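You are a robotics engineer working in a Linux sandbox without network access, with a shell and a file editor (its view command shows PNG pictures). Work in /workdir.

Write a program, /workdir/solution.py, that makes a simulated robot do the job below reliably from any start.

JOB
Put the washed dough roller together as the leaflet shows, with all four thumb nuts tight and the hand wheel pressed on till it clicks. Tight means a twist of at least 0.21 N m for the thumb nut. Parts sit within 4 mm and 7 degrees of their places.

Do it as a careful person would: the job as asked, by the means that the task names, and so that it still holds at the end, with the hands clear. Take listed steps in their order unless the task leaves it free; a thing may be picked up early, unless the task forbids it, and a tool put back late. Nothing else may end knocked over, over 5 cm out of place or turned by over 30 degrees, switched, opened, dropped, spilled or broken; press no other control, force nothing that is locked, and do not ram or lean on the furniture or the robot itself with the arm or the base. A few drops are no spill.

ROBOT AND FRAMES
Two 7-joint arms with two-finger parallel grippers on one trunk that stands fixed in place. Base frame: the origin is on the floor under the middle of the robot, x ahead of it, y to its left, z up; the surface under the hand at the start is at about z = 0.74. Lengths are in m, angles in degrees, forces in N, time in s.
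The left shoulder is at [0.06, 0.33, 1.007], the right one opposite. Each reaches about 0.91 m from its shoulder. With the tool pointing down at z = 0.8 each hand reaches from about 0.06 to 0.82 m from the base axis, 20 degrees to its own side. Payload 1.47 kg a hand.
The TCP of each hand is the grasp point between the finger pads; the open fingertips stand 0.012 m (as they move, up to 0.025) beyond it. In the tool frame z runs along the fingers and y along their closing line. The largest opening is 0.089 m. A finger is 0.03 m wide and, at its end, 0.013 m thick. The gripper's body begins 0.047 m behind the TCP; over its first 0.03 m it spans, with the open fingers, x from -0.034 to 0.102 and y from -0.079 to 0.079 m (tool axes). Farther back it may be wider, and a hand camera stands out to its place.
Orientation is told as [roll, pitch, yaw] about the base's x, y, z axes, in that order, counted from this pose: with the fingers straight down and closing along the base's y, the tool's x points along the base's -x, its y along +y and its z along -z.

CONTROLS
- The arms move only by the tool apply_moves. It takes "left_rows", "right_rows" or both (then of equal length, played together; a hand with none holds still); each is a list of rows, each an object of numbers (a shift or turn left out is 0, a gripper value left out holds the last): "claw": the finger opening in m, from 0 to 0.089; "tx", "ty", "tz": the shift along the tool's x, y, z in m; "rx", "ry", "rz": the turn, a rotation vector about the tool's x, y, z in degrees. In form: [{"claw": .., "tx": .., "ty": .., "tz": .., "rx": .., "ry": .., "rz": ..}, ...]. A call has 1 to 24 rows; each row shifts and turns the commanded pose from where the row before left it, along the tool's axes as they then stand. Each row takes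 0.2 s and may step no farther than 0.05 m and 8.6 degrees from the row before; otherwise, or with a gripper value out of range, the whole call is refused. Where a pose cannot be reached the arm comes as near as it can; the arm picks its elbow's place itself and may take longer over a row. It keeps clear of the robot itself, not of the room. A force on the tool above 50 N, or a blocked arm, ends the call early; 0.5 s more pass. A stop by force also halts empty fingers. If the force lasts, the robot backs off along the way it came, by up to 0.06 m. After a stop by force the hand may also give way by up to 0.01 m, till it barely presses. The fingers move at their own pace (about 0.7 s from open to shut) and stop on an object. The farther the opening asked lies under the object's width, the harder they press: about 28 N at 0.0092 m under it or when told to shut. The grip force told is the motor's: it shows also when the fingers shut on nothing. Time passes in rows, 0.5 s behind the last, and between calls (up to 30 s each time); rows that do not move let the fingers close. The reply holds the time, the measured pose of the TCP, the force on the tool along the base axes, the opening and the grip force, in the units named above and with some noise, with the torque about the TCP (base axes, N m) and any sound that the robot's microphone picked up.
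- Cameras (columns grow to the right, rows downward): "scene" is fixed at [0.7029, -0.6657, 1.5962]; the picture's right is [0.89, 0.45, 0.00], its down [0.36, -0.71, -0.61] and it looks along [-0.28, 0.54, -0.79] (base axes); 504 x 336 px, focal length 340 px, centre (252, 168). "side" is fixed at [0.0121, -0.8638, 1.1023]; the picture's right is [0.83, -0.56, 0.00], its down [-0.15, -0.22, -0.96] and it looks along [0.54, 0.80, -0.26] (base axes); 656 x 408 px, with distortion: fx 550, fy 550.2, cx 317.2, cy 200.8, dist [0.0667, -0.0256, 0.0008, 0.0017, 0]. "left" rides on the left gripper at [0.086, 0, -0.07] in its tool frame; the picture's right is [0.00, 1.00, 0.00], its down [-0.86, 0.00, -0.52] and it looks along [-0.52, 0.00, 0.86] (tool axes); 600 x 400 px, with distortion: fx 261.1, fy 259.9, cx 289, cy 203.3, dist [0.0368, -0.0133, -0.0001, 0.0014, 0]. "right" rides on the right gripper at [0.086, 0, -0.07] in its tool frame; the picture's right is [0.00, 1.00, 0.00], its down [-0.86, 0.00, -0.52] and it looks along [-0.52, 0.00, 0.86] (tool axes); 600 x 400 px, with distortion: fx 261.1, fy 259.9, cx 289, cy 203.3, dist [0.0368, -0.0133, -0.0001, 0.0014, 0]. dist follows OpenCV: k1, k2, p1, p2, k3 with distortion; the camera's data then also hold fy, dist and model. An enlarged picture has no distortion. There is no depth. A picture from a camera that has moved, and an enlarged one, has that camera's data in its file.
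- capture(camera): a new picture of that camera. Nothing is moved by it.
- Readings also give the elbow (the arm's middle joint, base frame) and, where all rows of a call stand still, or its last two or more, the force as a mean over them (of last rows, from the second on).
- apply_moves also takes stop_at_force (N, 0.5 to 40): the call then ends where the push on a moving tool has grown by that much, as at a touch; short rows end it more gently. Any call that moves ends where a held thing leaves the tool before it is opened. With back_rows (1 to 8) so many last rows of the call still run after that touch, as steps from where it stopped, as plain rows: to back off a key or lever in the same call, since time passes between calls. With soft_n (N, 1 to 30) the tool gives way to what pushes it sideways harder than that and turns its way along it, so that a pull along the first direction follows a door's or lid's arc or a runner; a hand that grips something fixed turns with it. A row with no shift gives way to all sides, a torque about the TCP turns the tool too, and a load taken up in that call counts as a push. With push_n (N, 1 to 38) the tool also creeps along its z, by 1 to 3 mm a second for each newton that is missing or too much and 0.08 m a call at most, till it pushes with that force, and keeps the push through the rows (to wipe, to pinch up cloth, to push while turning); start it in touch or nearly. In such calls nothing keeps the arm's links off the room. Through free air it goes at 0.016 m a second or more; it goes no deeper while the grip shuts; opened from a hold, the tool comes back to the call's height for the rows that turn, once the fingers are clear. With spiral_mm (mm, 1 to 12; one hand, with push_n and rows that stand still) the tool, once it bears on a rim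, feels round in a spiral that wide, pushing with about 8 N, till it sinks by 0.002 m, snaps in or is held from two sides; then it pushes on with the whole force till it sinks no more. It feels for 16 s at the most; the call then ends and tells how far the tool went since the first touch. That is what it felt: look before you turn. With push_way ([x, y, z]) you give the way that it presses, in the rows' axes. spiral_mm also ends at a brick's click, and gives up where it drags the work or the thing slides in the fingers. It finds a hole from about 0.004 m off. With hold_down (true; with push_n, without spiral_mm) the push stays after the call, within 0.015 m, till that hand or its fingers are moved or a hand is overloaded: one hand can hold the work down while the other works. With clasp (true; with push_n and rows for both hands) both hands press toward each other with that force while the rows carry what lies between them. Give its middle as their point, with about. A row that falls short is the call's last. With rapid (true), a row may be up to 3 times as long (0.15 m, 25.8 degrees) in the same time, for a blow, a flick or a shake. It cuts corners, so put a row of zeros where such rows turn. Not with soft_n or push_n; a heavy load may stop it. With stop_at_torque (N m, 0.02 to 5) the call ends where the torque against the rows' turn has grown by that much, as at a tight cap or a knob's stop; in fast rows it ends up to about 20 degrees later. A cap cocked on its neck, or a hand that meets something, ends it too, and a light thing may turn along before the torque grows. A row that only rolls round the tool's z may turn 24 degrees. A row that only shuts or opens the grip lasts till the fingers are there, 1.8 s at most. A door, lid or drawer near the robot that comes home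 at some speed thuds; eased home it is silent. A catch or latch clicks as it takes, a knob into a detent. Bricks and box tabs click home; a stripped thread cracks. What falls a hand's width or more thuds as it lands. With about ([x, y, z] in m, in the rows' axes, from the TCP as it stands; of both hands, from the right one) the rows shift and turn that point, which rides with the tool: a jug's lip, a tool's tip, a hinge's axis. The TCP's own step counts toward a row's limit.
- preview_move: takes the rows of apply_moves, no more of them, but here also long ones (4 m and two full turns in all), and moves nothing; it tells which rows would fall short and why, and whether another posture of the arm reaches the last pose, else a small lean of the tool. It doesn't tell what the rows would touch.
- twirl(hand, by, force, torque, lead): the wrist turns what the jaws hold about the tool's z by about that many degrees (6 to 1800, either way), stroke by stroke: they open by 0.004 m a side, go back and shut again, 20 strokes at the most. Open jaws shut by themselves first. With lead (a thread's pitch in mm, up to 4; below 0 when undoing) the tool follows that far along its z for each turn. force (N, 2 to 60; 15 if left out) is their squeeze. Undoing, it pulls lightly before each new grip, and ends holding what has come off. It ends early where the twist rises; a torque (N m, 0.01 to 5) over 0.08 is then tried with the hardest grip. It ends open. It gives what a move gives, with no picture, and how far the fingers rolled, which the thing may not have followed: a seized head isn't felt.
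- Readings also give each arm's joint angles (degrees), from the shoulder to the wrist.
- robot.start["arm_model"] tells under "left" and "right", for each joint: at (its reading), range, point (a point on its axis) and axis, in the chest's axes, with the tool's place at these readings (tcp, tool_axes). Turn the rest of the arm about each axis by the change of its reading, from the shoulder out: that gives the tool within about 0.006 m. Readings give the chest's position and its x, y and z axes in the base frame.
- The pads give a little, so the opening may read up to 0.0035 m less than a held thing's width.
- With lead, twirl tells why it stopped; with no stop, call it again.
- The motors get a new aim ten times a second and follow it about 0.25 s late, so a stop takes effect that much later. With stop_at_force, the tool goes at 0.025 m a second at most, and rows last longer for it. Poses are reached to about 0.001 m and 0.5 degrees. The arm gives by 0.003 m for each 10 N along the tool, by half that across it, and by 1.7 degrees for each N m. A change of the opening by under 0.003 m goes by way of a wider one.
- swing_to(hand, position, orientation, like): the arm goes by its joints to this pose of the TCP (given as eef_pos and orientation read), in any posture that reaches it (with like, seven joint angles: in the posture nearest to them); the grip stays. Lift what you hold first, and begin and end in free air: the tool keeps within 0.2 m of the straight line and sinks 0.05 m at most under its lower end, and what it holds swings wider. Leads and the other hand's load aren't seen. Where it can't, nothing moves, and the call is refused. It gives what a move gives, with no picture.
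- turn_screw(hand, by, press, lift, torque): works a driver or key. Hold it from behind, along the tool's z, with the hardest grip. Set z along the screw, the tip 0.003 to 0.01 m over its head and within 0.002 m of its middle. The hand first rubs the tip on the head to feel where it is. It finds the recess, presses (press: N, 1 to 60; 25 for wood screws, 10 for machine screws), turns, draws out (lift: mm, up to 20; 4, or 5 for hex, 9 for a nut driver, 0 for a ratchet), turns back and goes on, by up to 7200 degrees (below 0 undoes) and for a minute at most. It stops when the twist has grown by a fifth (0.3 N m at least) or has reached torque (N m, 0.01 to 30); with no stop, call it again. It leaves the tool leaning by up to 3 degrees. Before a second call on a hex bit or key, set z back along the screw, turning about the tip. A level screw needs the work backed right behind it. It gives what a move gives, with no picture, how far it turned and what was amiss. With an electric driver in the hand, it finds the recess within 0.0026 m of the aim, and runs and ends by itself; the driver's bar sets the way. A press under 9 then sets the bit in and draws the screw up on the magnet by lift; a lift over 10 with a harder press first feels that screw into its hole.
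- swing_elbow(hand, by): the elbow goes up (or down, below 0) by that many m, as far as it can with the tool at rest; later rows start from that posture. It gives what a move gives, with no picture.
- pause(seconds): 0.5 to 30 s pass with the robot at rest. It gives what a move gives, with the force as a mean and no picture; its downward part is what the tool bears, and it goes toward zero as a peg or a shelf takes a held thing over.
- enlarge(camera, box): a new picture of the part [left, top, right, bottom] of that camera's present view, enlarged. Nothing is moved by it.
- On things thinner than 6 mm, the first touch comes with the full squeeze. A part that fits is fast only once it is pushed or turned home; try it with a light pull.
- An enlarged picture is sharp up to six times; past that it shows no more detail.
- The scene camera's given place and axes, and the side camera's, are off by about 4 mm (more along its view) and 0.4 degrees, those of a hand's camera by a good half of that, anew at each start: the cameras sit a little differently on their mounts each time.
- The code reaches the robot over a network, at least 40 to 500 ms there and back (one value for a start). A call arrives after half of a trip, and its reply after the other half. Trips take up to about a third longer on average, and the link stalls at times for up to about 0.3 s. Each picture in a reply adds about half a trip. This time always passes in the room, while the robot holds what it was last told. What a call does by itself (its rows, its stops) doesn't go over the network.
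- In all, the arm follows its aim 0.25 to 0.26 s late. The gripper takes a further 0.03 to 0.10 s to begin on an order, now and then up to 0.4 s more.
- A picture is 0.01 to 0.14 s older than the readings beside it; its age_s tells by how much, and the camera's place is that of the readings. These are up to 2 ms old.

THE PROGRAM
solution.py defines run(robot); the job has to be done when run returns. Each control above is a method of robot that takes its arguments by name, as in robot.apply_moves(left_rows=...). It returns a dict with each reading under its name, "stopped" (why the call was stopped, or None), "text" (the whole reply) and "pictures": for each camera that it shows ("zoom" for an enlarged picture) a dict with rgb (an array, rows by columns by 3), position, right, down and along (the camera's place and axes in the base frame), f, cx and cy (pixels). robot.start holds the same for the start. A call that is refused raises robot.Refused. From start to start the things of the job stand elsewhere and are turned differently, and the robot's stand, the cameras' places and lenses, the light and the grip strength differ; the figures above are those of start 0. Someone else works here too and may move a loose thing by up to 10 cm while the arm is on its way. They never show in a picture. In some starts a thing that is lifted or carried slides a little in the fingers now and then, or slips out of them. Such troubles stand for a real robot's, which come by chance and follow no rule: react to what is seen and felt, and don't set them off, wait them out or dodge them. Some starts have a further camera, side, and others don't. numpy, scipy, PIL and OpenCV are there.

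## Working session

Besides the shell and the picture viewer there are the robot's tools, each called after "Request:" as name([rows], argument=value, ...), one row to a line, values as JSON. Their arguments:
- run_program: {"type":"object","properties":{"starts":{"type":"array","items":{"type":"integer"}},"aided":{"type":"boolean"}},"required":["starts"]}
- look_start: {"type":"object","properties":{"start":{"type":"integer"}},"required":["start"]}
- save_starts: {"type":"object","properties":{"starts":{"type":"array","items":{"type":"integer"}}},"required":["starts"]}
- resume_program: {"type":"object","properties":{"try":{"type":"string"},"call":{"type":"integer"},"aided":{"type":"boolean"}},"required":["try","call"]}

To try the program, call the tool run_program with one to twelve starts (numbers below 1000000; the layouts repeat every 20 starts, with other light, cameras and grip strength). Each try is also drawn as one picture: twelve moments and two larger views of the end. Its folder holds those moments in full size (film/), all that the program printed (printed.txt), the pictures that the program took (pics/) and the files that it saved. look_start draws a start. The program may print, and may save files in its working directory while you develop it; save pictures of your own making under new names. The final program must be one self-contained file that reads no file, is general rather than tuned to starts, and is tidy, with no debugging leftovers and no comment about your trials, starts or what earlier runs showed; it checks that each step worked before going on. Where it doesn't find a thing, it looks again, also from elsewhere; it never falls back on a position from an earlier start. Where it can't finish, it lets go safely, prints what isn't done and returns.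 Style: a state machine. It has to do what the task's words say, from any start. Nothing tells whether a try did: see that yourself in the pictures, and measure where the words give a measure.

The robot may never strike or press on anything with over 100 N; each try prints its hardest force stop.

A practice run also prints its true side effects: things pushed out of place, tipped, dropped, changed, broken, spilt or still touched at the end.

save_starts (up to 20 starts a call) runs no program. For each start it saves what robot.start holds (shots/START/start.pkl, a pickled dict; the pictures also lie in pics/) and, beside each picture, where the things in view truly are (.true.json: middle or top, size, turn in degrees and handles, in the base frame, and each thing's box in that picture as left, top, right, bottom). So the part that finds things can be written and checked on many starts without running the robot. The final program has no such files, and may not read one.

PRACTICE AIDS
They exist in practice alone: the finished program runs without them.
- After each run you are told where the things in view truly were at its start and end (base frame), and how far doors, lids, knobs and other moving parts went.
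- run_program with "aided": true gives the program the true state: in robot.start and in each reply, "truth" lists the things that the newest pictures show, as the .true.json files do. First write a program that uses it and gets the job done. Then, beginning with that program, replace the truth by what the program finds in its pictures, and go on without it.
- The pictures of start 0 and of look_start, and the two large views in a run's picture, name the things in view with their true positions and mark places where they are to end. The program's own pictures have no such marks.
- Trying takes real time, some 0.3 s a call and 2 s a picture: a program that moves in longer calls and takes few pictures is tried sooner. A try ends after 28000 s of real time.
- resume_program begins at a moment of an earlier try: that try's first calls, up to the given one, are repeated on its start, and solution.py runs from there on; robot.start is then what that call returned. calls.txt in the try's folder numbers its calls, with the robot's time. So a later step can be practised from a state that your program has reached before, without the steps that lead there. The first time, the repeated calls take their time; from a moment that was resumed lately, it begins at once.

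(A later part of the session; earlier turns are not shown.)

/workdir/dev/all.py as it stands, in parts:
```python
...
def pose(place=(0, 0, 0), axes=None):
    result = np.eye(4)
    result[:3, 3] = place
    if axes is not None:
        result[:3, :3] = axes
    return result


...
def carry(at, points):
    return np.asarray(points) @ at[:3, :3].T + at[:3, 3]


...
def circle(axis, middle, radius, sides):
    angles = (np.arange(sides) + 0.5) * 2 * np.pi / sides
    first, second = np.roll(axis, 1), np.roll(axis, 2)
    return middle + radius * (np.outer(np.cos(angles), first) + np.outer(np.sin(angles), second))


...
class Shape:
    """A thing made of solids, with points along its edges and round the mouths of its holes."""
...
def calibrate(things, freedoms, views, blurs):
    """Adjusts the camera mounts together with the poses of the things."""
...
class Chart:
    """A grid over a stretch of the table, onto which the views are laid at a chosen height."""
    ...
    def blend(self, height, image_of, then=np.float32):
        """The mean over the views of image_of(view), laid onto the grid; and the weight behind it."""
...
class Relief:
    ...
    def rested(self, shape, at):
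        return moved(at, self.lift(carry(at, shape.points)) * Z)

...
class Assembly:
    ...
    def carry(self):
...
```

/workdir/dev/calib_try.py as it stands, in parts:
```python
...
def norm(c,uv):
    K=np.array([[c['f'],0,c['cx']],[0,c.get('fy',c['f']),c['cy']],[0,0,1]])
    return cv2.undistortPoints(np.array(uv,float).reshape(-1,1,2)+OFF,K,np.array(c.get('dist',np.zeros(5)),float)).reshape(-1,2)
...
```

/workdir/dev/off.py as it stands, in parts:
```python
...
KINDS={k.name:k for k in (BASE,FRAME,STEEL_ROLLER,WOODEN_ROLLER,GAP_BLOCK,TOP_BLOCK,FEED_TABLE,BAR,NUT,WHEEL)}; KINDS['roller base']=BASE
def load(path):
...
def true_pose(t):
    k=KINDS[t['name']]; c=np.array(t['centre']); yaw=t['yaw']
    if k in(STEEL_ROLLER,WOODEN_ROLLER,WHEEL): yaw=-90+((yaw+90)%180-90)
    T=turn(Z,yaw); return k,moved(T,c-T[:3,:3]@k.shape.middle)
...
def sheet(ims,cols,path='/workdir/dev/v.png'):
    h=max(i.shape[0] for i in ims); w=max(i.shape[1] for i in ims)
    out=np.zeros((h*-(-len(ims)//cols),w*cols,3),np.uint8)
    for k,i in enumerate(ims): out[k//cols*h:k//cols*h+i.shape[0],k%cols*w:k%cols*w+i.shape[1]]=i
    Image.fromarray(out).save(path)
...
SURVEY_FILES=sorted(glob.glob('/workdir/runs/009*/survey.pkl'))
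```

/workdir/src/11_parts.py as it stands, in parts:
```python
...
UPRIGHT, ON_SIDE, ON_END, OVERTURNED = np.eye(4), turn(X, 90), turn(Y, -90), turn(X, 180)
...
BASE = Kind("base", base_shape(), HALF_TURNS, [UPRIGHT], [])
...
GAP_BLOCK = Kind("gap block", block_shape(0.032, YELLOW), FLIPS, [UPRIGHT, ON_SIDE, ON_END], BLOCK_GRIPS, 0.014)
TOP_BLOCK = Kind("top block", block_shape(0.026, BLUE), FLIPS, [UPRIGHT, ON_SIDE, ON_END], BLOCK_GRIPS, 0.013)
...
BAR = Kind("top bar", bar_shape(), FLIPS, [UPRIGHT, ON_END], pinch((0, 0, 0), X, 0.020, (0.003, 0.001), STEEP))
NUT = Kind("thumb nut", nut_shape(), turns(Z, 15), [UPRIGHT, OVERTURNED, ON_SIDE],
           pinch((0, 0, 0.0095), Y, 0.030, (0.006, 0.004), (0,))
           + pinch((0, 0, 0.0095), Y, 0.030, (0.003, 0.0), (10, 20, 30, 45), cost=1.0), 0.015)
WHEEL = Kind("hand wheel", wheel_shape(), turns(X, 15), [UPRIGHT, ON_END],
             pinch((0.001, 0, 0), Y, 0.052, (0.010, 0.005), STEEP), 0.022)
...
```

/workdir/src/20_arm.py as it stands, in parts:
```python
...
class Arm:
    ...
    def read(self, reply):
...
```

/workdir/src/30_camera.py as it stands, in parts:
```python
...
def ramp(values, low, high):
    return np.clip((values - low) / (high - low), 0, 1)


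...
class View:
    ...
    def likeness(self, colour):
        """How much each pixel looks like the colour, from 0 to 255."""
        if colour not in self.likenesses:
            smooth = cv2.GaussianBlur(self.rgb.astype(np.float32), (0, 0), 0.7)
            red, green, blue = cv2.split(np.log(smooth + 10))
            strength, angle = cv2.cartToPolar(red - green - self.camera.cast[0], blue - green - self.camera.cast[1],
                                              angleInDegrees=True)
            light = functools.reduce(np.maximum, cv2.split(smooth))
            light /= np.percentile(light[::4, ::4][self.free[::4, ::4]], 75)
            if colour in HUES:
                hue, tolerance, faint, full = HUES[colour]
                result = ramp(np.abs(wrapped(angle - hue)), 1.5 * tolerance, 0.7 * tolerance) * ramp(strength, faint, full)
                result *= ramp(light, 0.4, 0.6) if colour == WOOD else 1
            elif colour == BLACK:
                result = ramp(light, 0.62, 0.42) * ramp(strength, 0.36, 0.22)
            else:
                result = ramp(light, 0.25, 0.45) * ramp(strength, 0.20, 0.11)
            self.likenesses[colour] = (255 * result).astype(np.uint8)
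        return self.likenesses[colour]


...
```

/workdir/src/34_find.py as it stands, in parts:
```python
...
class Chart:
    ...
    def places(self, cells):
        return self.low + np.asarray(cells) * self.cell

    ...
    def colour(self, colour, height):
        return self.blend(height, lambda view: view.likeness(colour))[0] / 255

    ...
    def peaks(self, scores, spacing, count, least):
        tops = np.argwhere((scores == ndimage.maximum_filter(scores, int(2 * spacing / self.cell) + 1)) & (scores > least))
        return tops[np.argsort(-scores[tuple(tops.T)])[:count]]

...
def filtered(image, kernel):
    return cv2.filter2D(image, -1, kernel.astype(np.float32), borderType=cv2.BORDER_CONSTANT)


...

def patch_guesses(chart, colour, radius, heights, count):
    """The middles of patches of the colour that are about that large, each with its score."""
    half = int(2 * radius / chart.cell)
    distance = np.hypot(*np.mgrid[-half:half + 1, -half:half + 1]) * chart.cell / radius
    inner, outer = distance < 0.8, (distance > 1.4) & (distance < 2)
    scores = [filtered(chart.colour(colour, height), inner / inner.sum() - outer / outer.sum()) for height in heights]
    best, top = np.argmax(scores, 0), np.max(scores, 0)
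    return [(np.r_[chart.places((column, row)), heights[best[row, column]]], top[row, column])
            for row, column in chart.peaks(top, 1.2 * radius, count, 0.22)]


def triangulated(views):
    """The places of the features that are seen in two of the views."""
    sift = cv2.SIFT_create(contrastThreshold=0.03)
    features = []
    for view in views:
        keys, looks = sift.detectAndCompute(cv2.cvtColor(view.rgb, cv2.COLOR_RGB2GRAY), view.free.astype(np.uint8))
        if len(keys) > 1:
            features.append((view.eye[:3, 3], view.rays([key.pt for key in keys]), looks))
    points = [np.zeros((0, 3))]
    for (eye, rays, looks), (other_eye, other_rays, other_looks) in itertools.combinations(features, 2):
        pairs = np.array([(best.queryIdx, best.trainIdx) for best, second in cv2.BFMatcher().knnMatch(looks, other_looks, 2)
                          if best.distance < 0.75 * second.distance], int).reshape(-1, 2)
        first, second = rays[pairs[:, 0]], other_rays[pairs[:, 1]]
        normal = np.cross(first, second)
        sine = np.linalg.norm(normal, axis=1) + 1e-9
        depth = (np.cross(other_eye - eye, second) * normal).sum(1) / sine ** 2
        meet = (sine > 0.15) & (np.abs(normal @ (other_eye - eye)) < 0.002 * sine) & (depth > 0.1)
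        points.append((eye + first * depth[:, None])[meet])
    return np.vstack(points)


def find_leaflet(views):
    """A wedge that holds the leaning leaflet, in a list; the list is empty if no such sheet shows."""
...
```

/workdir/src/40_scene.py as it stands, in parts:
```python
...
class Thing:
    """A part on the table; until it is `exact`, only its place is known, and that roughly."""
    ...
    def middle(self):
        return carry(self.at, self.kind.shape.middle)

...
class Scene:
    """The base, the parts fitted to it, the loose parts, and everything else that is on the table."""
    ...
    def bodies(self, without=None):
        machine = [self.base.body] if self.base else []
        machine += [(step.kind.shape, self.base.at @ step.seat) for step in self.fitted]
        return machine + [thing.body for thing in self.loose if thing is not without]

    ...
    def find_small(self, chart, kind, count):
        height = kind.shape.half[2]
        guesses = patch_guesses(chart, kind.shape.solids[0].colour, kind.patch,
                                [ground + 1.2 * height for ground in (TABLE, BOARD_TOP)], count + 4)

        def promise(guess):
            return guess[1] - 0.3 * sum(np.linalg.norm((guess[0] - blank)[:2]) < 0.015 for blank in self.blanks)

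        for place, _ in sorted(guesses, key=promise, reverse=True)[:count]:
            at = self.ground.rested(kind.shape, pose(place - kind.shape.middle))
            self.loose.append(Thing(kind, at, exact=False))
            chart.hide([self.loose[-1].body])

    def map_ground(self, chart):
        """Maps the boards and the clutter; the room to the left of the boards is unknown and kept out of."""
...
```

```bash
cd /workdir && cat src/50_job.py; cat dev/off.py dev/t_scene.py
```

```text
# ------------------------------------------------------------------ the job

class State(enum.Enum):
    """Each state is carried out by the method of Assembly that bears its name."""
    SURVEY = "find the base and the parts"
    CHOOSE = "choose the next part and look at it closely"
    PLAN = "choose the hand, the grip and the seat"
    PICK = "take the part"
    CARRY = "bring it before its seat"
    INSERT = "slide it in"
    TIGHTEN = "run a nut down and tighten it"
    PRESS = "press the wheel on"
    RELEASE = "let go"
    CHECK = "see that the part sits right"
    SET_DOWN = "put the part on the table"
    RECOVER = "get clear after trouble"
    FINISH = "take the hands away"
    END = "return"


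# Rounds of survey views for the left arm: the point looked at (x, and y from the base), yaw, tilt.
# The right arm's are their mirror images.
SURVEYS = [
    [((0.50, 0.32), 90, -10), ((0.52, 0.28), 190, -10), ((0.50, 0.0), 270, 0), ((0.47, 0.0), 150, 5), ((0.58, 0.0), 30, 15)],
    [((0.62, 0.36), 80, 8), ((0.42, 0.38), 150, -8), ((0.40, 0.12), 240, -5), ((0.56, 0.02), 200, -5), ((0.66, 0.14), 50, 12)],
    [((0.44, 0.44), 100, 0), ((0.64, 0.30), 200, -12), ((0.62, 0.18), 285, 10), ((0.42, -0.05), 220, 5), ((0.48, 0.12), 60, -5)],
]
PROBES = [(0, 0), (0, 0), (1, 0), (-1, 0), (0, 1), (0, -1), (1.4, 1.4), (-1.4, -1.4), (1.4, -1.4), (-1.4, 1.4)]
MOST_TROUBLES = 8
NUT_TORQUE, MOST_WHEEL_PUSH = 0.30, 19


class Assembly:
    """The state machine that works through the leaflet."""

    def __init__(self, robot):
        self.robot, self.scene = robot, Scene()
        self.arms = [Arm(robot, side) for side in ("left", "right")]
        self.arm, self.todo = self.arms[0], list(LEAFLET)
        self.part = self.plan_made = self.grip = self.goal = self.aim = None
        self.close_views, self.surveys, self.troubles = [], 0, 0

    def run(self):
        state = State.SURVEY
        while state is not State.END:
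            try:
                state = getattr(self, state.name.lower())()
            except (Trouble, self.robot.Refused) as trouble:
                print(f"Trouble in trying to {state.value}: {trouble}")
                state = self.after_trouble(state, trouble)
        for name, count in collections.Counter(step.kind.name for step in self.todo).items():
            print(f"Not done: {count} x {name}")
        if not self.todo:
            print("The dough roller is put together.")

    def after_trouble(self, state, trouble):
        self.troubles += 1
        if state is State.FINISH or self.troubles > MOST_TROUBLES + 3:
            return State.END
        if isinstance(trouble, Dropped):
            self.grip = None
            if state in (State.INSERT, State.PRESS):
                return State.RELEASE
        return State.SET_DOWN if self.grip and state is not State.SET_DOWN else State.RECOVER

    # -------------------------------------------------------------- moves and looks that the states share

    def home(self, arm):
        middle = self.scene.base.at[1, 3] if self.scene.base else 0.0
        return upright_tool((0.25, min(middle + 0.42, 0.5) if arm.sign > 0 else -0.5, 1.08), 100 * arm.sign)

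    def travel(self, arm, goal, claw=None):
        """Takes the hand to the goal over everything, with the other hand out of the way."""
        for other in self.arms:
            if other is not arm and apart(other.now, self.home(other))[0] > 0.12:
                other.move(*self.scene.relief().route(other, self.home(other)))
        self.arm = arm
        load = carry(inverse(self.grip.at), self.part.kind.shape.points) if self.grip else ()
        stopped = arm.move(*self.scene.relief().route(arm, goal, load), claw=claw)
        self.check_hold()
        if stopped or (np.array(apart(arm.now, goal)) > (0.012, 5)).any():
            arm.shunned.append(goal)
            raise Trouble(f"the {arm.side} hand did not get there ({stopped or 'out of reach'})")

    def check_hold(self):
        if self.grip and self.arm.width < self.grip.width - 0.0045:
            raise Dropped(f"the {self.part.kind.name} has left the fingers")

    def look_at(self, thing, count, avoid=()):
        """Close views of a thing, by the hand at work unless the other one is much nearer."""
        views = []
        for arm in sorted(self.arms, key=lambda arm: np.linalg.norm(thing.middle - arm.shoulder) - 0.15 * (arm is self.arm)):
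            for tool in vantages(arm, thing, self.scene, count - len(views), [*avoid, *views]):
                self.travel(arm, tool)
                views.append(arm.camera.take(thing.surroundings(0.025)))
        if not views:
            raise Trouble(f"there is no good look at the {thing.kind.name}")
        return views

    def out(self):
        return self.scene.base.at[:3, :3] @ self.goal.step.out if self.goal.step else Z

    def short_of(self, tool):
        return (self.arm.now[:3, 3] - tool[:3, 3]) @ self.out()

    # -------------------------------------------------------------- finding

    def survey(self):
        views = [] if self.surveys else [arm.camera.first for arm in self.arms]
        middle = self.scene.base.at[1, 3] if self.scene.base else red_middle([arm.camera.first for arm in self.arms])
        outlooks, self.surveys = SURVEYS[self.surveys % len(SURVEYS)], self.surveys + 1
        for arm in sorted(self.arms, key=lambda arm: arm is not self.arm):
            for (x, y), yaw, tilt in outlooks:
                tool = arm.pulled_in(looking_at(np.array([x, middle + arm.sign * y, TABLE]), arm.sign * yaw, 0.40, tilt))
                if arm.strain(tool) < np.inf:
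                    self.travel(arm, tool, claw=WIDEST)
                    views.append(arm.camera.take())
        self.scene.read(views, collections.Counter(step.kind for step in self.todo))
        if not self.scene.fitted:
            self.choose_wheel_side()
        return State.CHOOSE

    def choose_wheel_side(self):
        """The base is the same both ways round: the wheel goes to the end where it is easier to press on."""
        scene, costs = self.scene, []
        wheels = [thing for thing in scene.loose if thing.kind is WHEEL] or [scene.base]
        nearest = min(self.arms, key=lambda arm: np.linalg.norm(wheels[0].middle - arm.shoulder))
        scene.fitted = LEAFLET[:-1]
        planner = Planner(self.arms, scene, Thing(WHEEL, UPRIGHT))
        scene.fitted = []
        for same in BASE.symmetries:
            seat = seat_of(LEAFLET[-1], Thing(BASE, scene.base.at @ same))
            costs.append(min(grip.cost + planner.stance(arm, seat, grip, RELEASE_ROOM).cost + 5 * (arm is not nearest)
                             for grip in WHEEL.grips for arm in self.arms))
        scene.base.at = scene.base.at @ BASE.symmetries[np.argmin(costs)]

    def choose(self):
        if not self.todo:
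            return State.FINISH
        kind = self.todo[0].kind
        parts = [thing for thing in self.scene.loose if thing.kind is kind]
        if not parts:
            raise Trouble(f"no {kind.name} is to be seen")
        self.part, self.close_views = parts[0], []
        if kind.patch:
            self.close_views = self.look_at(self.part, 2)
            found = self.scene.orient(self.part, self.close_views)
            if found.support < 0.3:
                self.scene.blanks.append(self.part.middle)
                raise Trouble(f"the {kind.name} is not where it was seen")
            self.part.at, self.part.exact = found.at, True
        return State.PLAN

    def plan(self):
        seats = [seat_of(step, self.scene.base) for step in self.todo if step.kind is self.part.kind]
        for _ in range(6):
            planner = Planner(self.arms, self.scene, self.part)
            plan = planner.plan(on_table(self.part.at), seats)
            if not plan.arm:
                break
            self.plan_made, self.goal = plan, plan.goal
            return State.PICK
        self.scene.loose.sort(key=lambda thing: thing is self.part)
        raise Trouble(f"there is no way to bring the {self.part.kind.name} to its seat")

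    # -------------------------------------------------------------- handling

    def pick(self):
        plan, part, scene = self.plan_made, self.part, self.scene
        arm, grip, shape = plan.arm, plan.grip, part.kind.shape
        back = unit(Z - plan.pick.tool[2, 1] * plan.pick.tool[:3, 1])
        self.travel(arm, moved(plan.pick.tool, 0.055 * back), claw=plan.pick.opening)
        view, others, lever = arm.camera.take(), scene.bodies(part), part.at[:3, 3] - part.middle
        loose = freedom(0.0012, 3, lever=lever) if self.close_views else freedom((0.002, 0.002, 0.0005), (0.3, 0.3, 1.5), lever=lever)
        found = fit(shape, part.at, [view, *self.close_views], others, loose)
        if fit(shape, found.at, [view], others, 0.4 * loose, wide=False).support < 0.2:
            raise Trouble(f"the {part.kind.name} is no longer there")
        tool, part.at = found.at @ inverse(part.at) @ plan.pick.tool, found.at
        stopped = arm.move(moved(tool, 0.05 * back), moved(tool, 0.008 * back), step=0.01, stop_at_force=5)
        stopped = stopped or arm.move(tool, step=0.0025, stop_at_force=5)
        if stopped and apart(arm.now, tool)[0] > 0.005:
            arm.shunned.append(tool)
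            raise Trouble(f"the fingers met something on their way to the {part.kind.name}")
        if not stopped:
            arm.settle(tool, 0.0008)
        off = (inverse(tool) @ arm.now)[:3, 3] * (1, 0, 1)
        arm.fingers(0)
        if abs(arm.width - grip.width) > 0.004:
            arm.fingers(plan.pick.opening)
            raise Trouble(f"the fingers did not close on the {part.kind.name} as they should")
        self.grip = Grip(inverse(part.at) @ tool @ pose(off), grip.width)
        scene.loose.remove(part)
        arm.move(moved(arm.now, 0.025 * Z), step=0.007)
        self.check_hold()
        return State.CARRY if self.goal.step else State.SET_DOWN

    def take_aim(self):
        """Works out how the hand must stand at the goal, with the part as it now lies in the fingers."""
        if self.goal.step:
            self.goal = seat_of(self.goal.step, self.scene.base)
        self.aim = Planner(self.arms, self.scene, self.part).stance(self.arm, self.goal, self.grip, RELEASE_ROOM)
        if self.aim.tool is None:
            raise Trouble(f"the {self.part.kind.name} cannot be brought home in this grip")

    def measure(self):
        """One look shows how the part lies in the fingers and where the base is."""
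        view, shape = self.arm.camera.take(), self.part.kind.shape
        start = view.tool @ inverse(self.grip.at)
        axes, lever = view.tool[:3, :3], start[:3, 3] - carry(view.tool, 0.015 * Z)
        steady = fit(shape, start, [view], [], freedom((0.0008, 0.0002, 0.0008), (0.2, 1, 0.2), axes, lever), wide=False)
        slid = fit(shape, start, [view], [], freedom((0.007, 0.0003, 0.007), (0.5, 10, 0.5), axes, lever))
        held = slid if slid.support > steady.support + 0.06 else steady
        if held.support < 0.15:
            raise Trouble(f"it is not clear how the {self.part.kind.name} lies in the fingers")
        self.grip = Grip(inverse(held.at) @ view.tool, self.grip.width)
        base = self.scene.base
        found = fit(BASE.shape, base.at, [view], self.scene.bodies()[1:] + [(shape, held.at)],
                    freedom((0.001, 0.001, 0.0001), (0, 0, 0.4)))
        if found.count > 30 and found.support < 0.15:
            raise Trouble("the base is no longer where it was")
        base.at = found.at

    def carry(self):
        self.take_aim()
        for _ in range(3):
            self.travel(self.arm, moved(self.aim.tool, self.goal.waiting))
            self.measure()
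            self.take_aim()
            if (np.array(apart(self.arm.now, moved(self.aim.tool, self.goal.waiting))) < (0.006, 4)).all():
                return State.INSERT
        raise Trouble(f"the {self.part.kind.name} keeps shifting in the fingers")

    def push(self, seat, force):
        """Moves in toward the seat till the force grows by that much; slowly where a touch is to be expected."""
        step, depths = self.goal.step, [self.short_of(seat)]
        end = step.short - 0.004 * step.out[2]
        while depths[-1] > end:
            near = min(abs(depths[-1] - step.entry), abs(depths[-1] - step.short)) < 0.012
            depths.append(max(depths[-1] - (0.002 if near else 0.008), end))
        self.arm.move(*(moved(seat, depth * self.out()) for depth in depths[1:] or [end]), stop_at_force=force)
        self.check_hold()

    def insert(self):
        arm, step, out = self.arm, self.goal.step, self.out()
        across = self.scene.base.at[:3, 1]
        for first, second in PROBES:
            seat = moved(self.aim.tool, 0.0018 * (first * across + second * np.cross(out, across)))
            mouth = moved(seat, (step.entry + 0.004) * out)
            stopped = arm.move(moved(seat, self.goal.waiting) if self.short_of(mouth) > 0.02 else mouth, mouth,
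                               step=0.01, stop_at_force=5)
            self.check_hold()
            if stopped:
                raise Trouble(f"the {step.kind.name} met something on the way to its seat")
            arm.settle(mouth)
            self.push(seat, 5)
            if self.short_of(seat) < max(step.entry - 0.008, step.short + 0.003) and self.work_in(seat):
                return {NUT: State.TIGHTEN, WHEEL: State.PRESS}.get(step.kind, State.RELEASE)
            arm.move(moved(seat, (step.entry + 0.01) * out), step=0.008)
            self.check_hold()
            self.measure()
            self.take_aim()
        raise Trouble(f"the {step.kind.name} does not go in")

    def work_in(self, seat):
        """Eases a part that has begun to go in but binds, giving way to what pushes it sideways."""
        arm, out = self.arm, self.out()
        for force in (7, 10, 13, 16):
            if self.short_of(seat) < self.goal.step.short + 0.0025:
                return True
            sideways = arm.force - (arm.force @ out) * out
            seat = moved(seat, np.clip(0.0003 * sideways, -0.001, 0.001))
            arm.move(moved(seat, (self.short_of(seat) + 0.003) * out))
            self.push(seat, force)
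        return self.short_of(seat) < self.goal.step.short + 0.0025

    def tighten(self):
        arm, seat = self.arm, self.goal.at
        down = (seat @ NUT.grips[0].at)[:3, 3]
        left = THREAD_LENGTH

        def centred(arm, height):
            return upright_tool(down + height * Z, lean_and_yaw(arm.now)[1])

        if not self.grip or (np.array(apart(arm.now, centred(arm, left))) > (0.0025, 2.5)).any():
            self.let_go()
            arm = min(self.arms, key=lambda arm: np.linalg.norm(down - arm.shoulder) - 0.1 * (arm is self.arm))
            start = upright_tool(down + left * Z, arm.bearing(seat) + 180 + 130)
            self.travel(arm, moved(start, 0.03 * Z), claw=0.044)
            if arm.move(start, step=0.01, stop_at_force=5):
                raise Trouble("the fingers met something on their way to the nut")
        self.grip = None
        for _ in range(12):
            degrees = max(arm.roll + 150, 10)
            count = int(degrees / 24) + 1
            sink = min(THREAD_PITCH * degrees / 360, left)
            stopped = arm.play([{"claw": 0.025}] + [{"rz": degrees / count, "tz": sink / count}] * count, stop_at_torque=0.12)
            if arm.width < 0.026:
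                raise Trouble("the nut is not on its rod")
            if stopped:
                break
            left -= sink
            degrees = 150 - arm.roll
            count = int(degrees / 24) + 1
            arm.play([{"claw": 0.038}] + [{"rz": -degrees / count}] * count)
            arm.settle(centred(arm, left), 0.0008)
        for _ in range(3):
            arm.read(self.robot.twirl(hand=arm.side, by=360, force=15, torque=NUT_TORQUE, lead=1000 * THREAD_PITCH))
            if "torque" in (arm.reply["stopped"] or ""):
                return State.RELEASE
        raise Trouble("the nut does not get tight")

    def press(self):
        arm, out = self.arm, self.out()
        arm.heard, free = "", arm.force
        while not arm.heard and self.short_of(self.aim.tool) > -0.006 and (arm.force - free) @ out < MOST_WHEEL_PUSH:
            arm.play([dict(zip(("tx", "ty", "tz"), (-0.001 * out @ arm.now[:3, :3]).tolist()))] + [{"tx": 0.0}] * 2)
            self.check_hold()
        if not arm.heard:
            arm.move(moved(arm.now, (self.goal.step.entry + 0.01) * out), step=0.004)
            raise Trouble("the wheel did not click")
        return State.RELEASE

    def let_go(self):
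        """Opens the fingers just enough, and lifts the hand off."""
        arm, self.grip = self.arm, None
        if arm.width < self.aim.opening - 0.002:
            arm.fingers(self.aim.opening)
        height = max(self.aim.tool[2, 3] + self.goal.waiting[2] - 0.01, arm.now[2, 3] + 0.03)
        arm.move(moved(arm.now, 0.012 * Z), step=0.004)
        arm.move(moved(arm.now, (height - arm.now[2, 3]) * Z), step=0.03)

    def release(self):
        self.let_go()
        return State.CHECK

    def check(self):
        step, scene = self.goal.step, self.scene
        thing, views = Thing(step.kind, scene.base.at @ step.seat), []
        scene.loose.append(thing)
        try:
            for _ in range(2):
                views += self.look_at(thing, 2, views)
                found = fit(step.kind.shape, thing.at, views, scene.bodies(thing),
                            freedom((0.0015, 0.0015, 0.003), 2, thing.at[:3, :3], thing.at[:3, 3] - thing.middle))
                if found.support > 0.15 and (np.array(apart(found.at, thing.at)) < (0.0035, 6)).all():
                    break
            else:
                raise Trouble(f"the {step.kind.name} is not in its seat")
        finally:
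            scene.loose.remove(thing)
        scene.fitted.append(step)
        self.todo.remove(step)
        self.troubles = 0
        for arm in self.arms:
            arm.shunned = []
        return State.CHOOSE

    def set_down(self):
        """Puts the part on the planned lay-by; after trouble, back where it came from or on any lay-by."""
        arm, planned = self.arm, not self.goal.step
        if not planned:
            planner = Planner(self.arms, self.scene, self.part)
            spots = [on_table(self.part.at)] + ([] if self.part.kind.grips is ROLLER_GRIPS else planner.lay_bys())
            self.goal = min(spots, key=lambda spot: planner.stance(arm, spot, self.grip, RELEASE_ROOM).cost
                            + (spot is not spots[0]))
        self.take_aim()
        self.travel(arm, moved(self.aim.tool, self.goal.waiting))
        if not arm.move(moved(self.aim.tool, 0.01 * Z), step=0.01, stop_at_force=3):
            arm.move(moved(self.aim.tool, -0.012 * Z), step=0.002, stop_at_force=3)
        self.check_hold()
        self.part.at = arm.now @ inverse(self.grip.at)
        self.scene.loose.insert(0, self.part)
        self.let_go()
        return State.CHOOSE if planned else State.RECOVER

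    def recover(self):
        """Leaves the hands empty and raised, for a new survey."""
        arm = self.arm
        if self.grip:
            arm.move(moved(arm.now, (TABLE - arm.now[2, 3]) * Z), step=0.004, stop_at_force=3)
            arm.fingers(min(self.grip.width + 0.012, WIDEST))
            self.grip = None
        arm.move(*(arm.pulled_in(moved(arm.now, share * max(TABLE + 0.27 - arm.now[2, 3], 0.01) * Z))
                   for share in (0.25, 0.5, 0.75, 1)), step=0.02)
        return State.SURVEY if self.troubles <= MOST_TROUBLES else State.FINISH

    def finish(self):
        self.travel(self.arm, self.home(self.arm))
        return State.END


def red_middle(views):
    """About how far to the left the base's red plate lies."""
    chart = Chart(views, (0.2, -0.4), (0.8, 0.5), 0.005)
    red = cv2.blur(chart.colour(RED, TABLE + PLATE_TOP), (31, 31))
    return chart.places(np.unravel_index(red.argmax(), red.shape)[::-1])[1] if red.max() > 0.15 else 0.0


def run(robot):
    Assembly(robot).run()
"""offline helpers: load a survey, draw overlays"""
import pickle,time,glob,sys,types,os,json
open('/workdir/dev/all.py','w').write(''.join(open(f).read() for f in sorted(glob.glob('/workdir/src/[0-9]*.py'))))
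exec(compile(open('/workdir/dev/all.py').read(),'/workdir/dev/all.py','exec'))
from PIL import Image
np.set_printoptions(suppress=True,precision=2,linewidth=170)
KINDS={k.name:k for k in (BASE,FRAME,STEEL_ROLLER,WOODEN_ROLLER,GAP_BLOCK,TOP_BLOCK,FEED_TABLE,BAR,NUT,WHEEL)}; KINDS['roller base']=BASE
def load(path):
    d=pickle.load(open(path,'rb'))
    rb=types.SimpleNamespace(start=d['start'])
    arms={h:Arm(rb,h) for h in ('left','right')}; views=[]; truth={}
    for h,p,rd,tr in d['views']:
        arms[h].read(rd); views.append(View(arms[h].camera,p))
        for t in tr or []: truth[(t['name'],tuple(t['centre']))]=t
    for t in d['start'].get('truth',[]): truth[(t['name'],tuple(t['centre']))]=t
    return arms,views,list(truth.values())
def true_pose(t):
    k=KINDS[t['name']]; c=np.array(t['centre']); yaw=t['yaw']
    if k in(STEEL_ROLLER,WOODEN_ROLLER,WHEEL): yaw=-90+((yaw+90)%180-90)
    T=turn(Z,yaw); return k,moved(T,c-T[:3,:3]@k.shape.middle)
def overlay(v,items,scale=1):
    im=cv2.resize(v.rgb,None,fx=scale,fy=scale,interpolation=cv2.INTER_CUBIC)
    for sh,T in items:
        m=Marks(v,sh,T,[o for o in items if o[1] is not T],.002,2000)
        if m.count>=8:
            pl,w=m.match(np.zeros(m.count),0)
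            for u,ww in zip((m.pixels+.5)*scale-.5,w/np.maximum(m.weights,.01)): cv2.circle(im,(int(u[0]*16),int(u[1]*16)),14,(0,255,255) if ww>.3 else (255,0,255),-1,cv2.LINE_AA,4)
    return im
def sheet(ims,cols,path='/workdir/dev/v.png'):
    h=max(i.shape[0] for i in ims); w=max(i.shape[1] for i in ims)
    out=np.zeros((h*-(-len(ims)//cols),w*cols,3),np.uint8)
    for k,i in enumerate(ims): out[k//cols*h:k//cols*h+i.shape[0],k%cols*w:k%cols*w+i.shape[1]]=i
    Image.fromarray(out).save(path)
def relief_image(r,s=4): return cv2.applyColorMap((np.sqrt(r.heights[::s,::s]/3000).clip(0,1)*255).astype(np.uint8),cv2.COLORMAP_TURBO)[...,::-1].copy()
SURVEY_FILES=sorted(glob.glob('/workdir/runs/009*/survey.pkl'))
exec(open('/workdir/dev/off.py').read())
import resource
ims=[]
for path in SURVEY_FILES[int(sys.argv[1]):int(sys.argv[2])]:
    arms,views,truth=load(path); tp=[true_pose(t) for t in truth]; views+=[a.camera.first for a in arms.values()]
    t0=time.process_time(); sc=Scene(); sc.read(views,collections.Counter(s.kind for s in LEAFLET))
    out=[]
    for th in [sc.base]+sc.loose:
        d=min((th.middle-carry(T,k.shape.middle) for k,T in tp if k is th.kind),key=np.linalg.norm)*1000
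        out.append(f'{th.kind.name[:7]} {np.linalg.norm(d[:2]):.1f}/{d[2]:.0f}')
    print(path[-22:-11],round(time.process_time()-t0,1),'s red',round(red_middle(views[-2:])-sc.base.at[1,3],3),'front %.3f'%sc.front,len(sc.loose),', '.join(out),resource.getrusage(0).ru_maxrss//1000)
    im=relief_image(sc.relief()); im[:,int(sc.front*250)]=255
    for p in sc.clearings(list(arms.values()),.025): cv2.circle(im,tuple((sc.ground.cells(p)//4).tolist()),4,(255,255,255),-1)
    ims.append(im); sc.reliefs={}
    pickle.dump((sc.base.at,[(t.kind.name,t.at,t.exact) for t in sc.loose],sc.ground.heights,sc.front),open(path.replace('survey','scene'),'wb'))
sheet(ims,5,f'/workdir/dev/v{sys.argv[1]}.png')
```

```bash
cd /workdir && git add -A >/dev/null 2>&1; git commit -qm "first full draft" ; python - <<'E'
from PIL import Image
a=Image.open('dev/v0.png');b=Image.open('dev/v5.png');print(a.size,b.size)
c=Image.new('RGB',(a.size[0],a.size[1]*2));c.paste(a,(0,0));c.paste(b,(0,a.size[1]));c.save('dev/v.png')
E
ls runs/009*/ | head -30; nproc; free -m
```

```text
(1375, 438) (1375, 438)
runs/009_start10/:
calls.txt
film
film.png
pics
printed.txt
scene.pkl
solution.py
survey.pkl

runs/009_start11/:
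calls.txt
film
film.png
pics
printed.txt
scene.pkl
solution.py
survey.pkl

runs/009_start12/:
calls.txt
film
film.png
pics
printed.txt
scene.pkl
solution.py
survey.pkl

2
               total        used        free      shared  buff/cache   available
Mem:            3987         340        3442          13         423        3647
Swap:              0           0           0bash: git: command not found
```

View /workdir/dev/v.png

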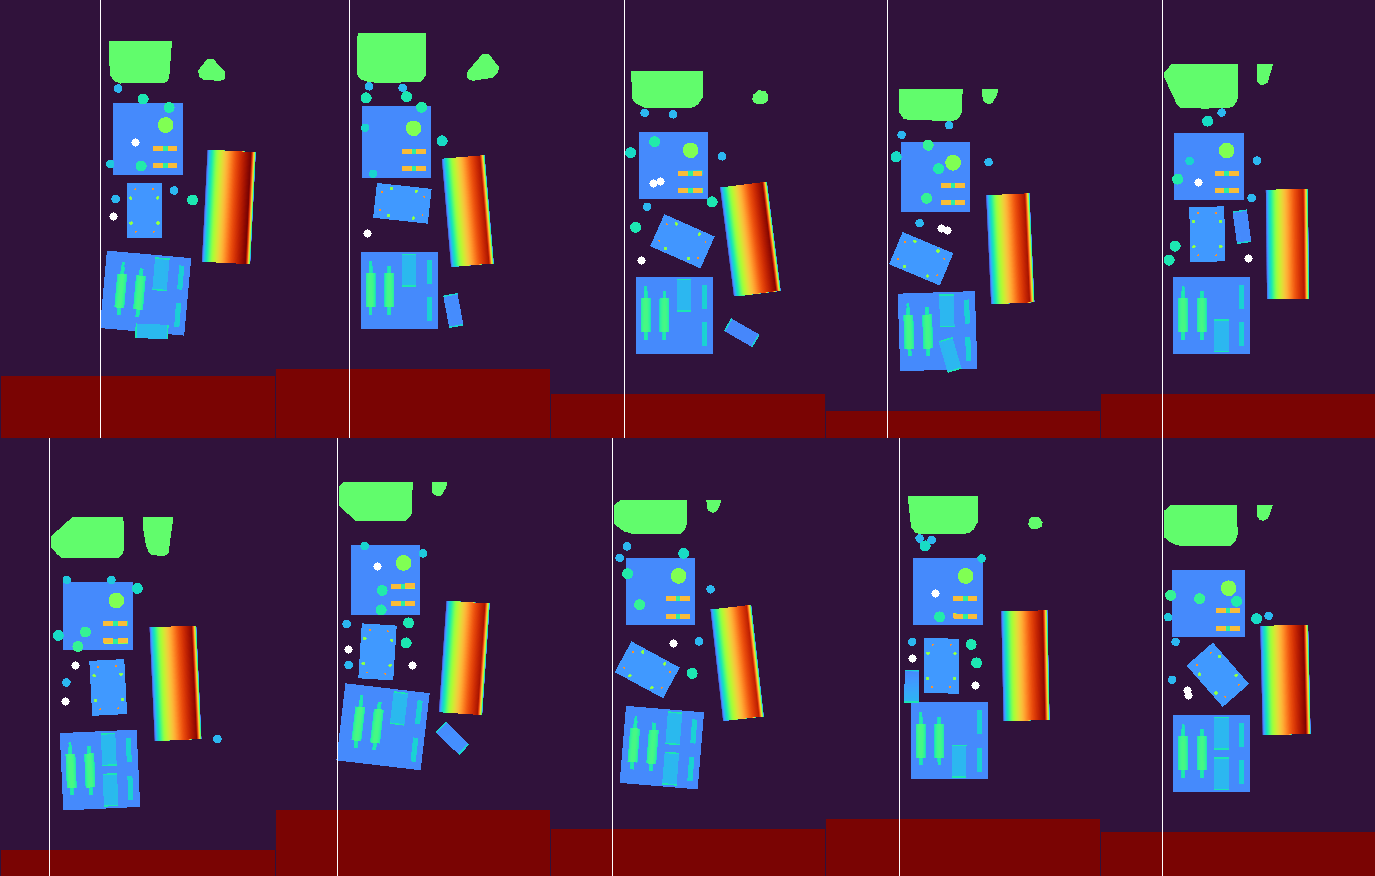

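```bash
cd /workdir && cat > dev/t_chart.py <<'E'
exec(open('/workdir/dev/off.py').read())
ims=[]
for path in SURVEY_FILES[int(sys.argv[1]):int(sys.argv[2])]:
    arms,views,truth=load(path); views+=[a.camera.first for a in arms.values()]
    base,loose,_,front=pickle.load(open(path.replace('survey','scene'),'rb'))
    y=base[1,3]
    ch=Chart(views,(front-.03,y-.52),(front+.55,y+.25),.0013)
    im=ch.blend(.755,lambda v:v.rgb)[0].clip(0,255).astype(np.uint8)
    for n,at,ex in loose:
        if not ex:
            p=(carry(at,KINDS[n].shape.middle)[:2]-ch.low)/ch.cell
            cv2.circle(im,tuple(p.astype(int).tolist()),17,(255,0,0) if n=='thumb nut' else (0,255,0),1)
    for t in truth:
        if t['name']=='thumb nut':
            p=(np.array(t['centre'][:2])-ch.low)/ch.cell; cv2.circle(im,tuple(p.astype(int).tolist()),3,(255,255,0),-1)
    cv2.putText(im,path[-22:-11],(5,20),0,.5,(255,255,255))
    ims.append(im)
sheet(ims,3)
E
python dev/t_chart.py 0 6
```

```text
(no output)
```

View /workdir/dev/v.png

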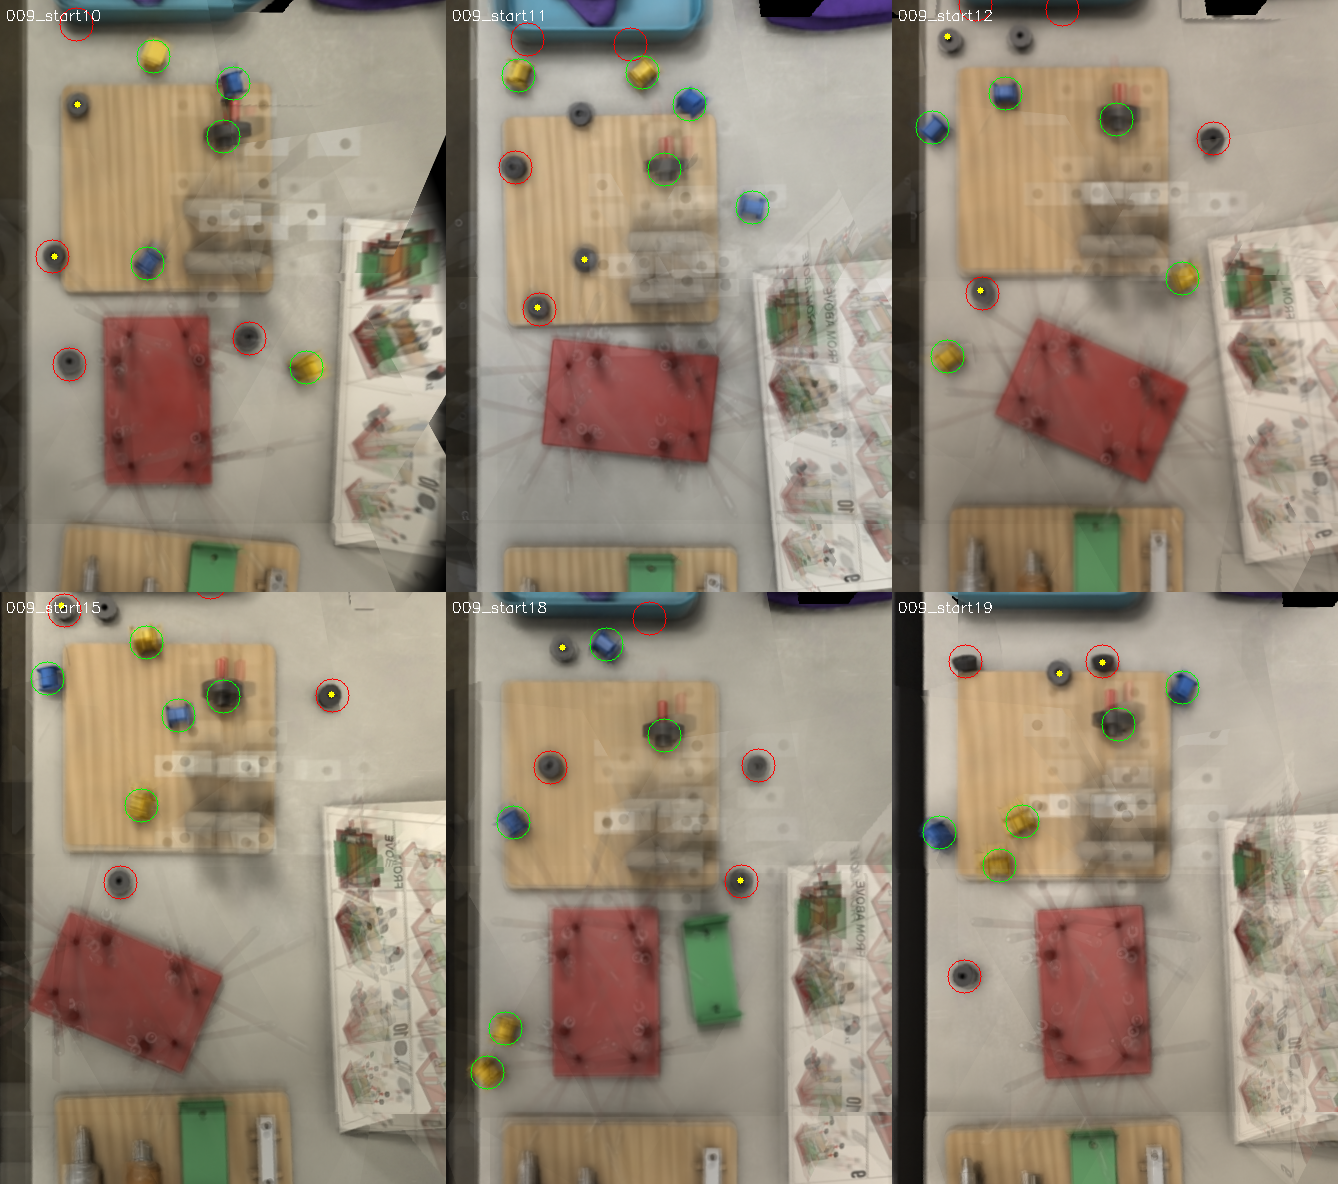

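```bash
cd /workdir && python - <<'E'
import re
p='src/34_find.py'; s=open(p).read()
old=s[s.index('def patch_guesses'):s.index('def triangulated')]
new='''def patch_guesses(chart, colour, radius, heights, count):
    """The middles of patches of the colour that are about that large and stand alone, each with its score."""
    half = int(2 * radius / chart.cell)
    distance = np.hypot(*np.mgrid[-half:half + 1, -half:half + 1]) * chart.cell / radius
    inner, outer = (part / part.sum() for part in (distance < 0.8, (distance > 1.4) & (distance < 1.9)))
    scores = []
    for height in heights:
        tint = chart.colour(colour, height)
        around = filtered(tint, outer)
        scores.append(filtered(tint, inner) - around - np.sqrt(np.abs(filtered(tint ** 2, outer) - around ** 2)))
    best, top = np.argmax(scores, 0), np.max(scores, 0)
    return [(np.r_[chart.places((column, row)), heights[best[row, column]]], top[row, column])
            for row, column in chart.peaks(top, 1.2 * radius, count, 0.12)]


'''
open(p,'w').write(s.replace(old,new))
p='src/30_camera.py'; s=open(p).read()
open(p,'w').write(s.replace('ramp(light, 0.62, 0.42)','ramp(light, 0.85, 0.40)'))
p='src/40_scene.py'; s=open(p).read()
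s=s.replace('at = self.ground.rested(kind.shape, pose(place - kind.shape.middle))','at = self.ground.rested(kind.shape, pose(place - kind.shape.solids[0].middle))')
open(p,'w').write(s)
E
cat > dev/t_small.py <<'E'
exec(open('/workdir/dev/off.py').read())
ims=[]
_pg=patch_guesses
def patch_guesses(*a):
    r=_pg(*a); print('   ',a[1],a[2],np.array([s for _,s in r])); return r
for path in SURVEY_FILES[int(sys.argv[1]):int(sys.argv[2])]:
    arms,views,truth=load(path); views+=[a.camera.first for a in arms.values()]; tp=[true_pose(t) for t in truth]
    base,loose,_,front=pickle.load(open(path.replace('survey','scene'),'rb'))
    sc=Scene(); sc.base=Thing(BASE,base); sc.front=front; sc.loose=[Thing(KINDS[n],at) for n,at,ex in loose if ex]
    calibrate([sc.base],[sc.BASE_FREEDOM],views,(.003,.002,.001,.0005))
    sc.leaflet=find_leaflet(views)
    chart=sc.chart(views,.002,sc.bodies()+[(Shape([s]),UPRIGHT) for s in sc.leaflet],front+.002); sc.map_ground(chart)
    print(path[-22:-11])
    for k,n in((WHEEL,1),(NUT,4),(GAP_BLOCK,2),(TOP_BLOCK,2)): sc.find_small(chart,k,n)
    print([ (k.name[:5],round(1000*min(np.linalg.norm((th.middle-carry(T,k.shape.middle))[:2]) for th in sc.loose if th.kind is k),1)) for k,T in tp if k.patch])
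    y=base[1,3]
    ch=Chart(views,(front-.03,y-.56),(front+.55,y+.2),.002)
    im=ch.blend(.755,lambda v:v.rgb)[0].clip(0,255).astype(np.uint8)
    for th in sc.loose:
        if not th.exact:
            p=(th.middle[:2]-ch.low)/ch.cell
            cv2.circle(im,tuple(p.astype(int).tolist()),12,(255,0,0) if th.kind is NUT else (0,255,0),1)
    cv2.putText(im,path[-22:-11],(5,20),0,.5,(255,255,255))
    ims.append(im)
sheet(ims,5,f'/workdir/dev/v{sys.argv[1]}.png')
E
cat > dev/stack.py <<'E'
import sys
from PIL import Image
ims=[Image.open(f) for f in sys.argv[1:]]
c=Image.new('RGB',(max(i.size[0] for i in ims),sum(i.size[1] for i in ims)));y=0
for i in ims: c.paste(i,(0,y)); y+=i.size[1]
c.save('/workdir/dev/v.png')
E
export OMP_NUM_THREADS=1 OPENBLAS_NUM_THREADS=1; (python dev/t_small.py 0 5 > /tmp/a.txt 2>&1 & sleep 1; python dev/t_small.py 5 10 > /tmp/b.txt 2>&1; wait); cat /tmp/a.txt /tmp/b.txt; python dev/stack.py dev/v0.png dev/v5.png
```

```text
009_start10
    8 0.022 [0.77 0.52 0.49 0.37 0.35]
    8 0.015 [0.84 0.84 0.79 0.73 0.38 0.27 0.26 0.25]
    3 0.014 [0.8  0.65 0.23]
    4 0.013 [0.93 0.83]
[('gap b', np.float64(1.8)), ('top b', np.float64(6.1)), ('gap b', np.float64(4.3)), ('top b', np.float64(0.5)), ('hand ', np.float64(12.3)), ('thumb', np.float64(3.1)), ('thumb', np.float64(4.3))]
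009_start11
    8 0.022 [0.81 0.59 0.55 0.5  0.46]
    8 0.015 [0.84 0.79 0.75 0.68 0.34 0.31 0.29 0.24]
    3 0.014 [0.84 0.79]
    4 0.013 [0.86 0.66]
[('gap b', np.float64(1.9)), ('top b', np.float64(2.8)), ('gap b', np.float64(0.5)), ('top b', np.float64(1.3)), ('hand ', np.float64(14.3)), ('thumb', np.float64(2.7)), ('thumb', np.float64(2.5))]
009_start12
    8 0.022 [0.86 0.56 0.42 0.38 0.38]
    8 0.015 [0.93 0.7  0.59 0.46 0.38 0.34 0.32 0.28]
    3 0.014 [0.84 0.72]
    4 0.013 [0.89 0.82]
[('gap b', np.float64(1.7)), ('top b', np.float64(1.5)), ('gap b', np.float64(0.6)), ('top b', np.float64(0.6)), ('hand ', np.float64(14.8)), ('thumb', np.float64(4.3)), ('thumb', np.float64(5.0))]
009_start15
    8 0.022 [0.85 0.69 0.42 0.38 0.34]
    8 0.015 [0.96 0.78 0.69 0.41 0.38 0.3  0.27 0.27]
    3 0.014 [0.83 0.67]
    4 0.013 [0.88 0.81]
[('gap b', np.float64(2.1)), ('top b', np.float64(1.0)), ('gap b', np.float64(0.5)), ('top b', np.float64(1.8)), ('hand ', np.float64(13.9)), ('thumb', np.float64(1.9)), ('thumb', np.float64(4.1))]
009_start18
    8 0.022 [0.85 0.59 0.51 0.38 0.35]
    8 0.015 [0.94 0.81 0.79 0.46 0.29 0.27 0.25 0.25]
    3 0.014 [0.76 0.69]
    4 0.013 [0.77 0.75]
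[('gap b', np.float64(1.6)), ('top b', np.float64(1.5)), ('gap b', np.float64(0.7)), ('top b', np.float64(1.6)), ('hand ', np.float64(14.8)), ('thumb', np.float64(6.9)), ('thumb', np.float64(3.8))]
009_start19
    8 0.022 [0.83 0.6  0.6  0.53 0.52]
    8 0.015 [0.93 0.93 0.89 0.73 0.34 0.34 0.33 0.3 ]
    3 0.014 [0.7  0.64]
    4 0.013 [0.76 0.55]
[('gap b', np.float64(0.5)), ('top b', np.float64(1.5)), ('gap b', np.float64(0.5)), ('top b', np.float64(2.6)), ('hand ', np.float64(13.0)), ('thumb', np.float64(1.2)), ('thumb', np.float64(3.1))]
/009_start4
    8 0.022 [0.84 0.67 0.61 0.5  0.47]
    8 0.015 [0.81 0.8  0.79 0.78 0.45 0.32 0.31 0.26]
    3 0.014 [0.85 0.73]
    4 0.013 [0.87 0.87]
[('gap b', np.float64(1.7)), ('top b', np.float64(1.5)), ('gap b', np.float64(0.6)), ('top b', np.float64(0.9)), ('hand ', np.float64(12.9)), ('thumb', np.float64(2.5)), ('thumb', np.float64(2.3))]
/009_start6
    8 0.022 [0.82 0.61 0.49 0.45 0.42]
    8 0.015 [0.94 0.78 0.57 0.49 0.38 0.35 0.32 0.31]
    3 0.014 [0.77 0.68]
    4 0.013 [0.86 0.84]
[('gap b', np.float64(1.5)), ('top b', np.float64(4.7)), ('gap b', np.float64(1.5)), ('top b', np.float64(2.5)), ('hand ', np.float64(15.9)), ('thumb', np.float64(1.5)), ('thumb', np.float64(3.4))]
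/009_start7
    8 0.022 [0.85 0.74 0.52 0.39 0.33]
    8 0.015 [0.86 0.78 0.74 0.54 0.42 0.41 0.3  0.28]
    3 0.014 [0.78 0.77]
    4 0.013 [0.86 0.83]
[('gap b', np.float64(0.9)), ('top b', np.float64(0.9)), ('gap b', np.float64(0.6)), ('top b', np.float64(1.4)), ('hand ', np.float64(14.5)), ('thumb', np.float64(5.8)), ('thumb', np.float64(4.0))]
/009_start8
    8 0.022 [0.79 0.5  0.47 0.47 0.4 ]
    8 0.015 [0.93 0.88 0.77 0.55 0.35 0.31 0.27 0.27]
    3 0.014 [0.73 0.47]
    4 0.013 [0.89 0.74]
[('gap b', np.float64(2.5)), ('top b', np.float64(1.5)), ('gap b', np.float64(1.8)), ('top b', np.float64(1.1)), ('hand ', np.float64(14.5)), ('thumb', np.float64(1.8)), ('thumb', np.float64(1.5))]
```

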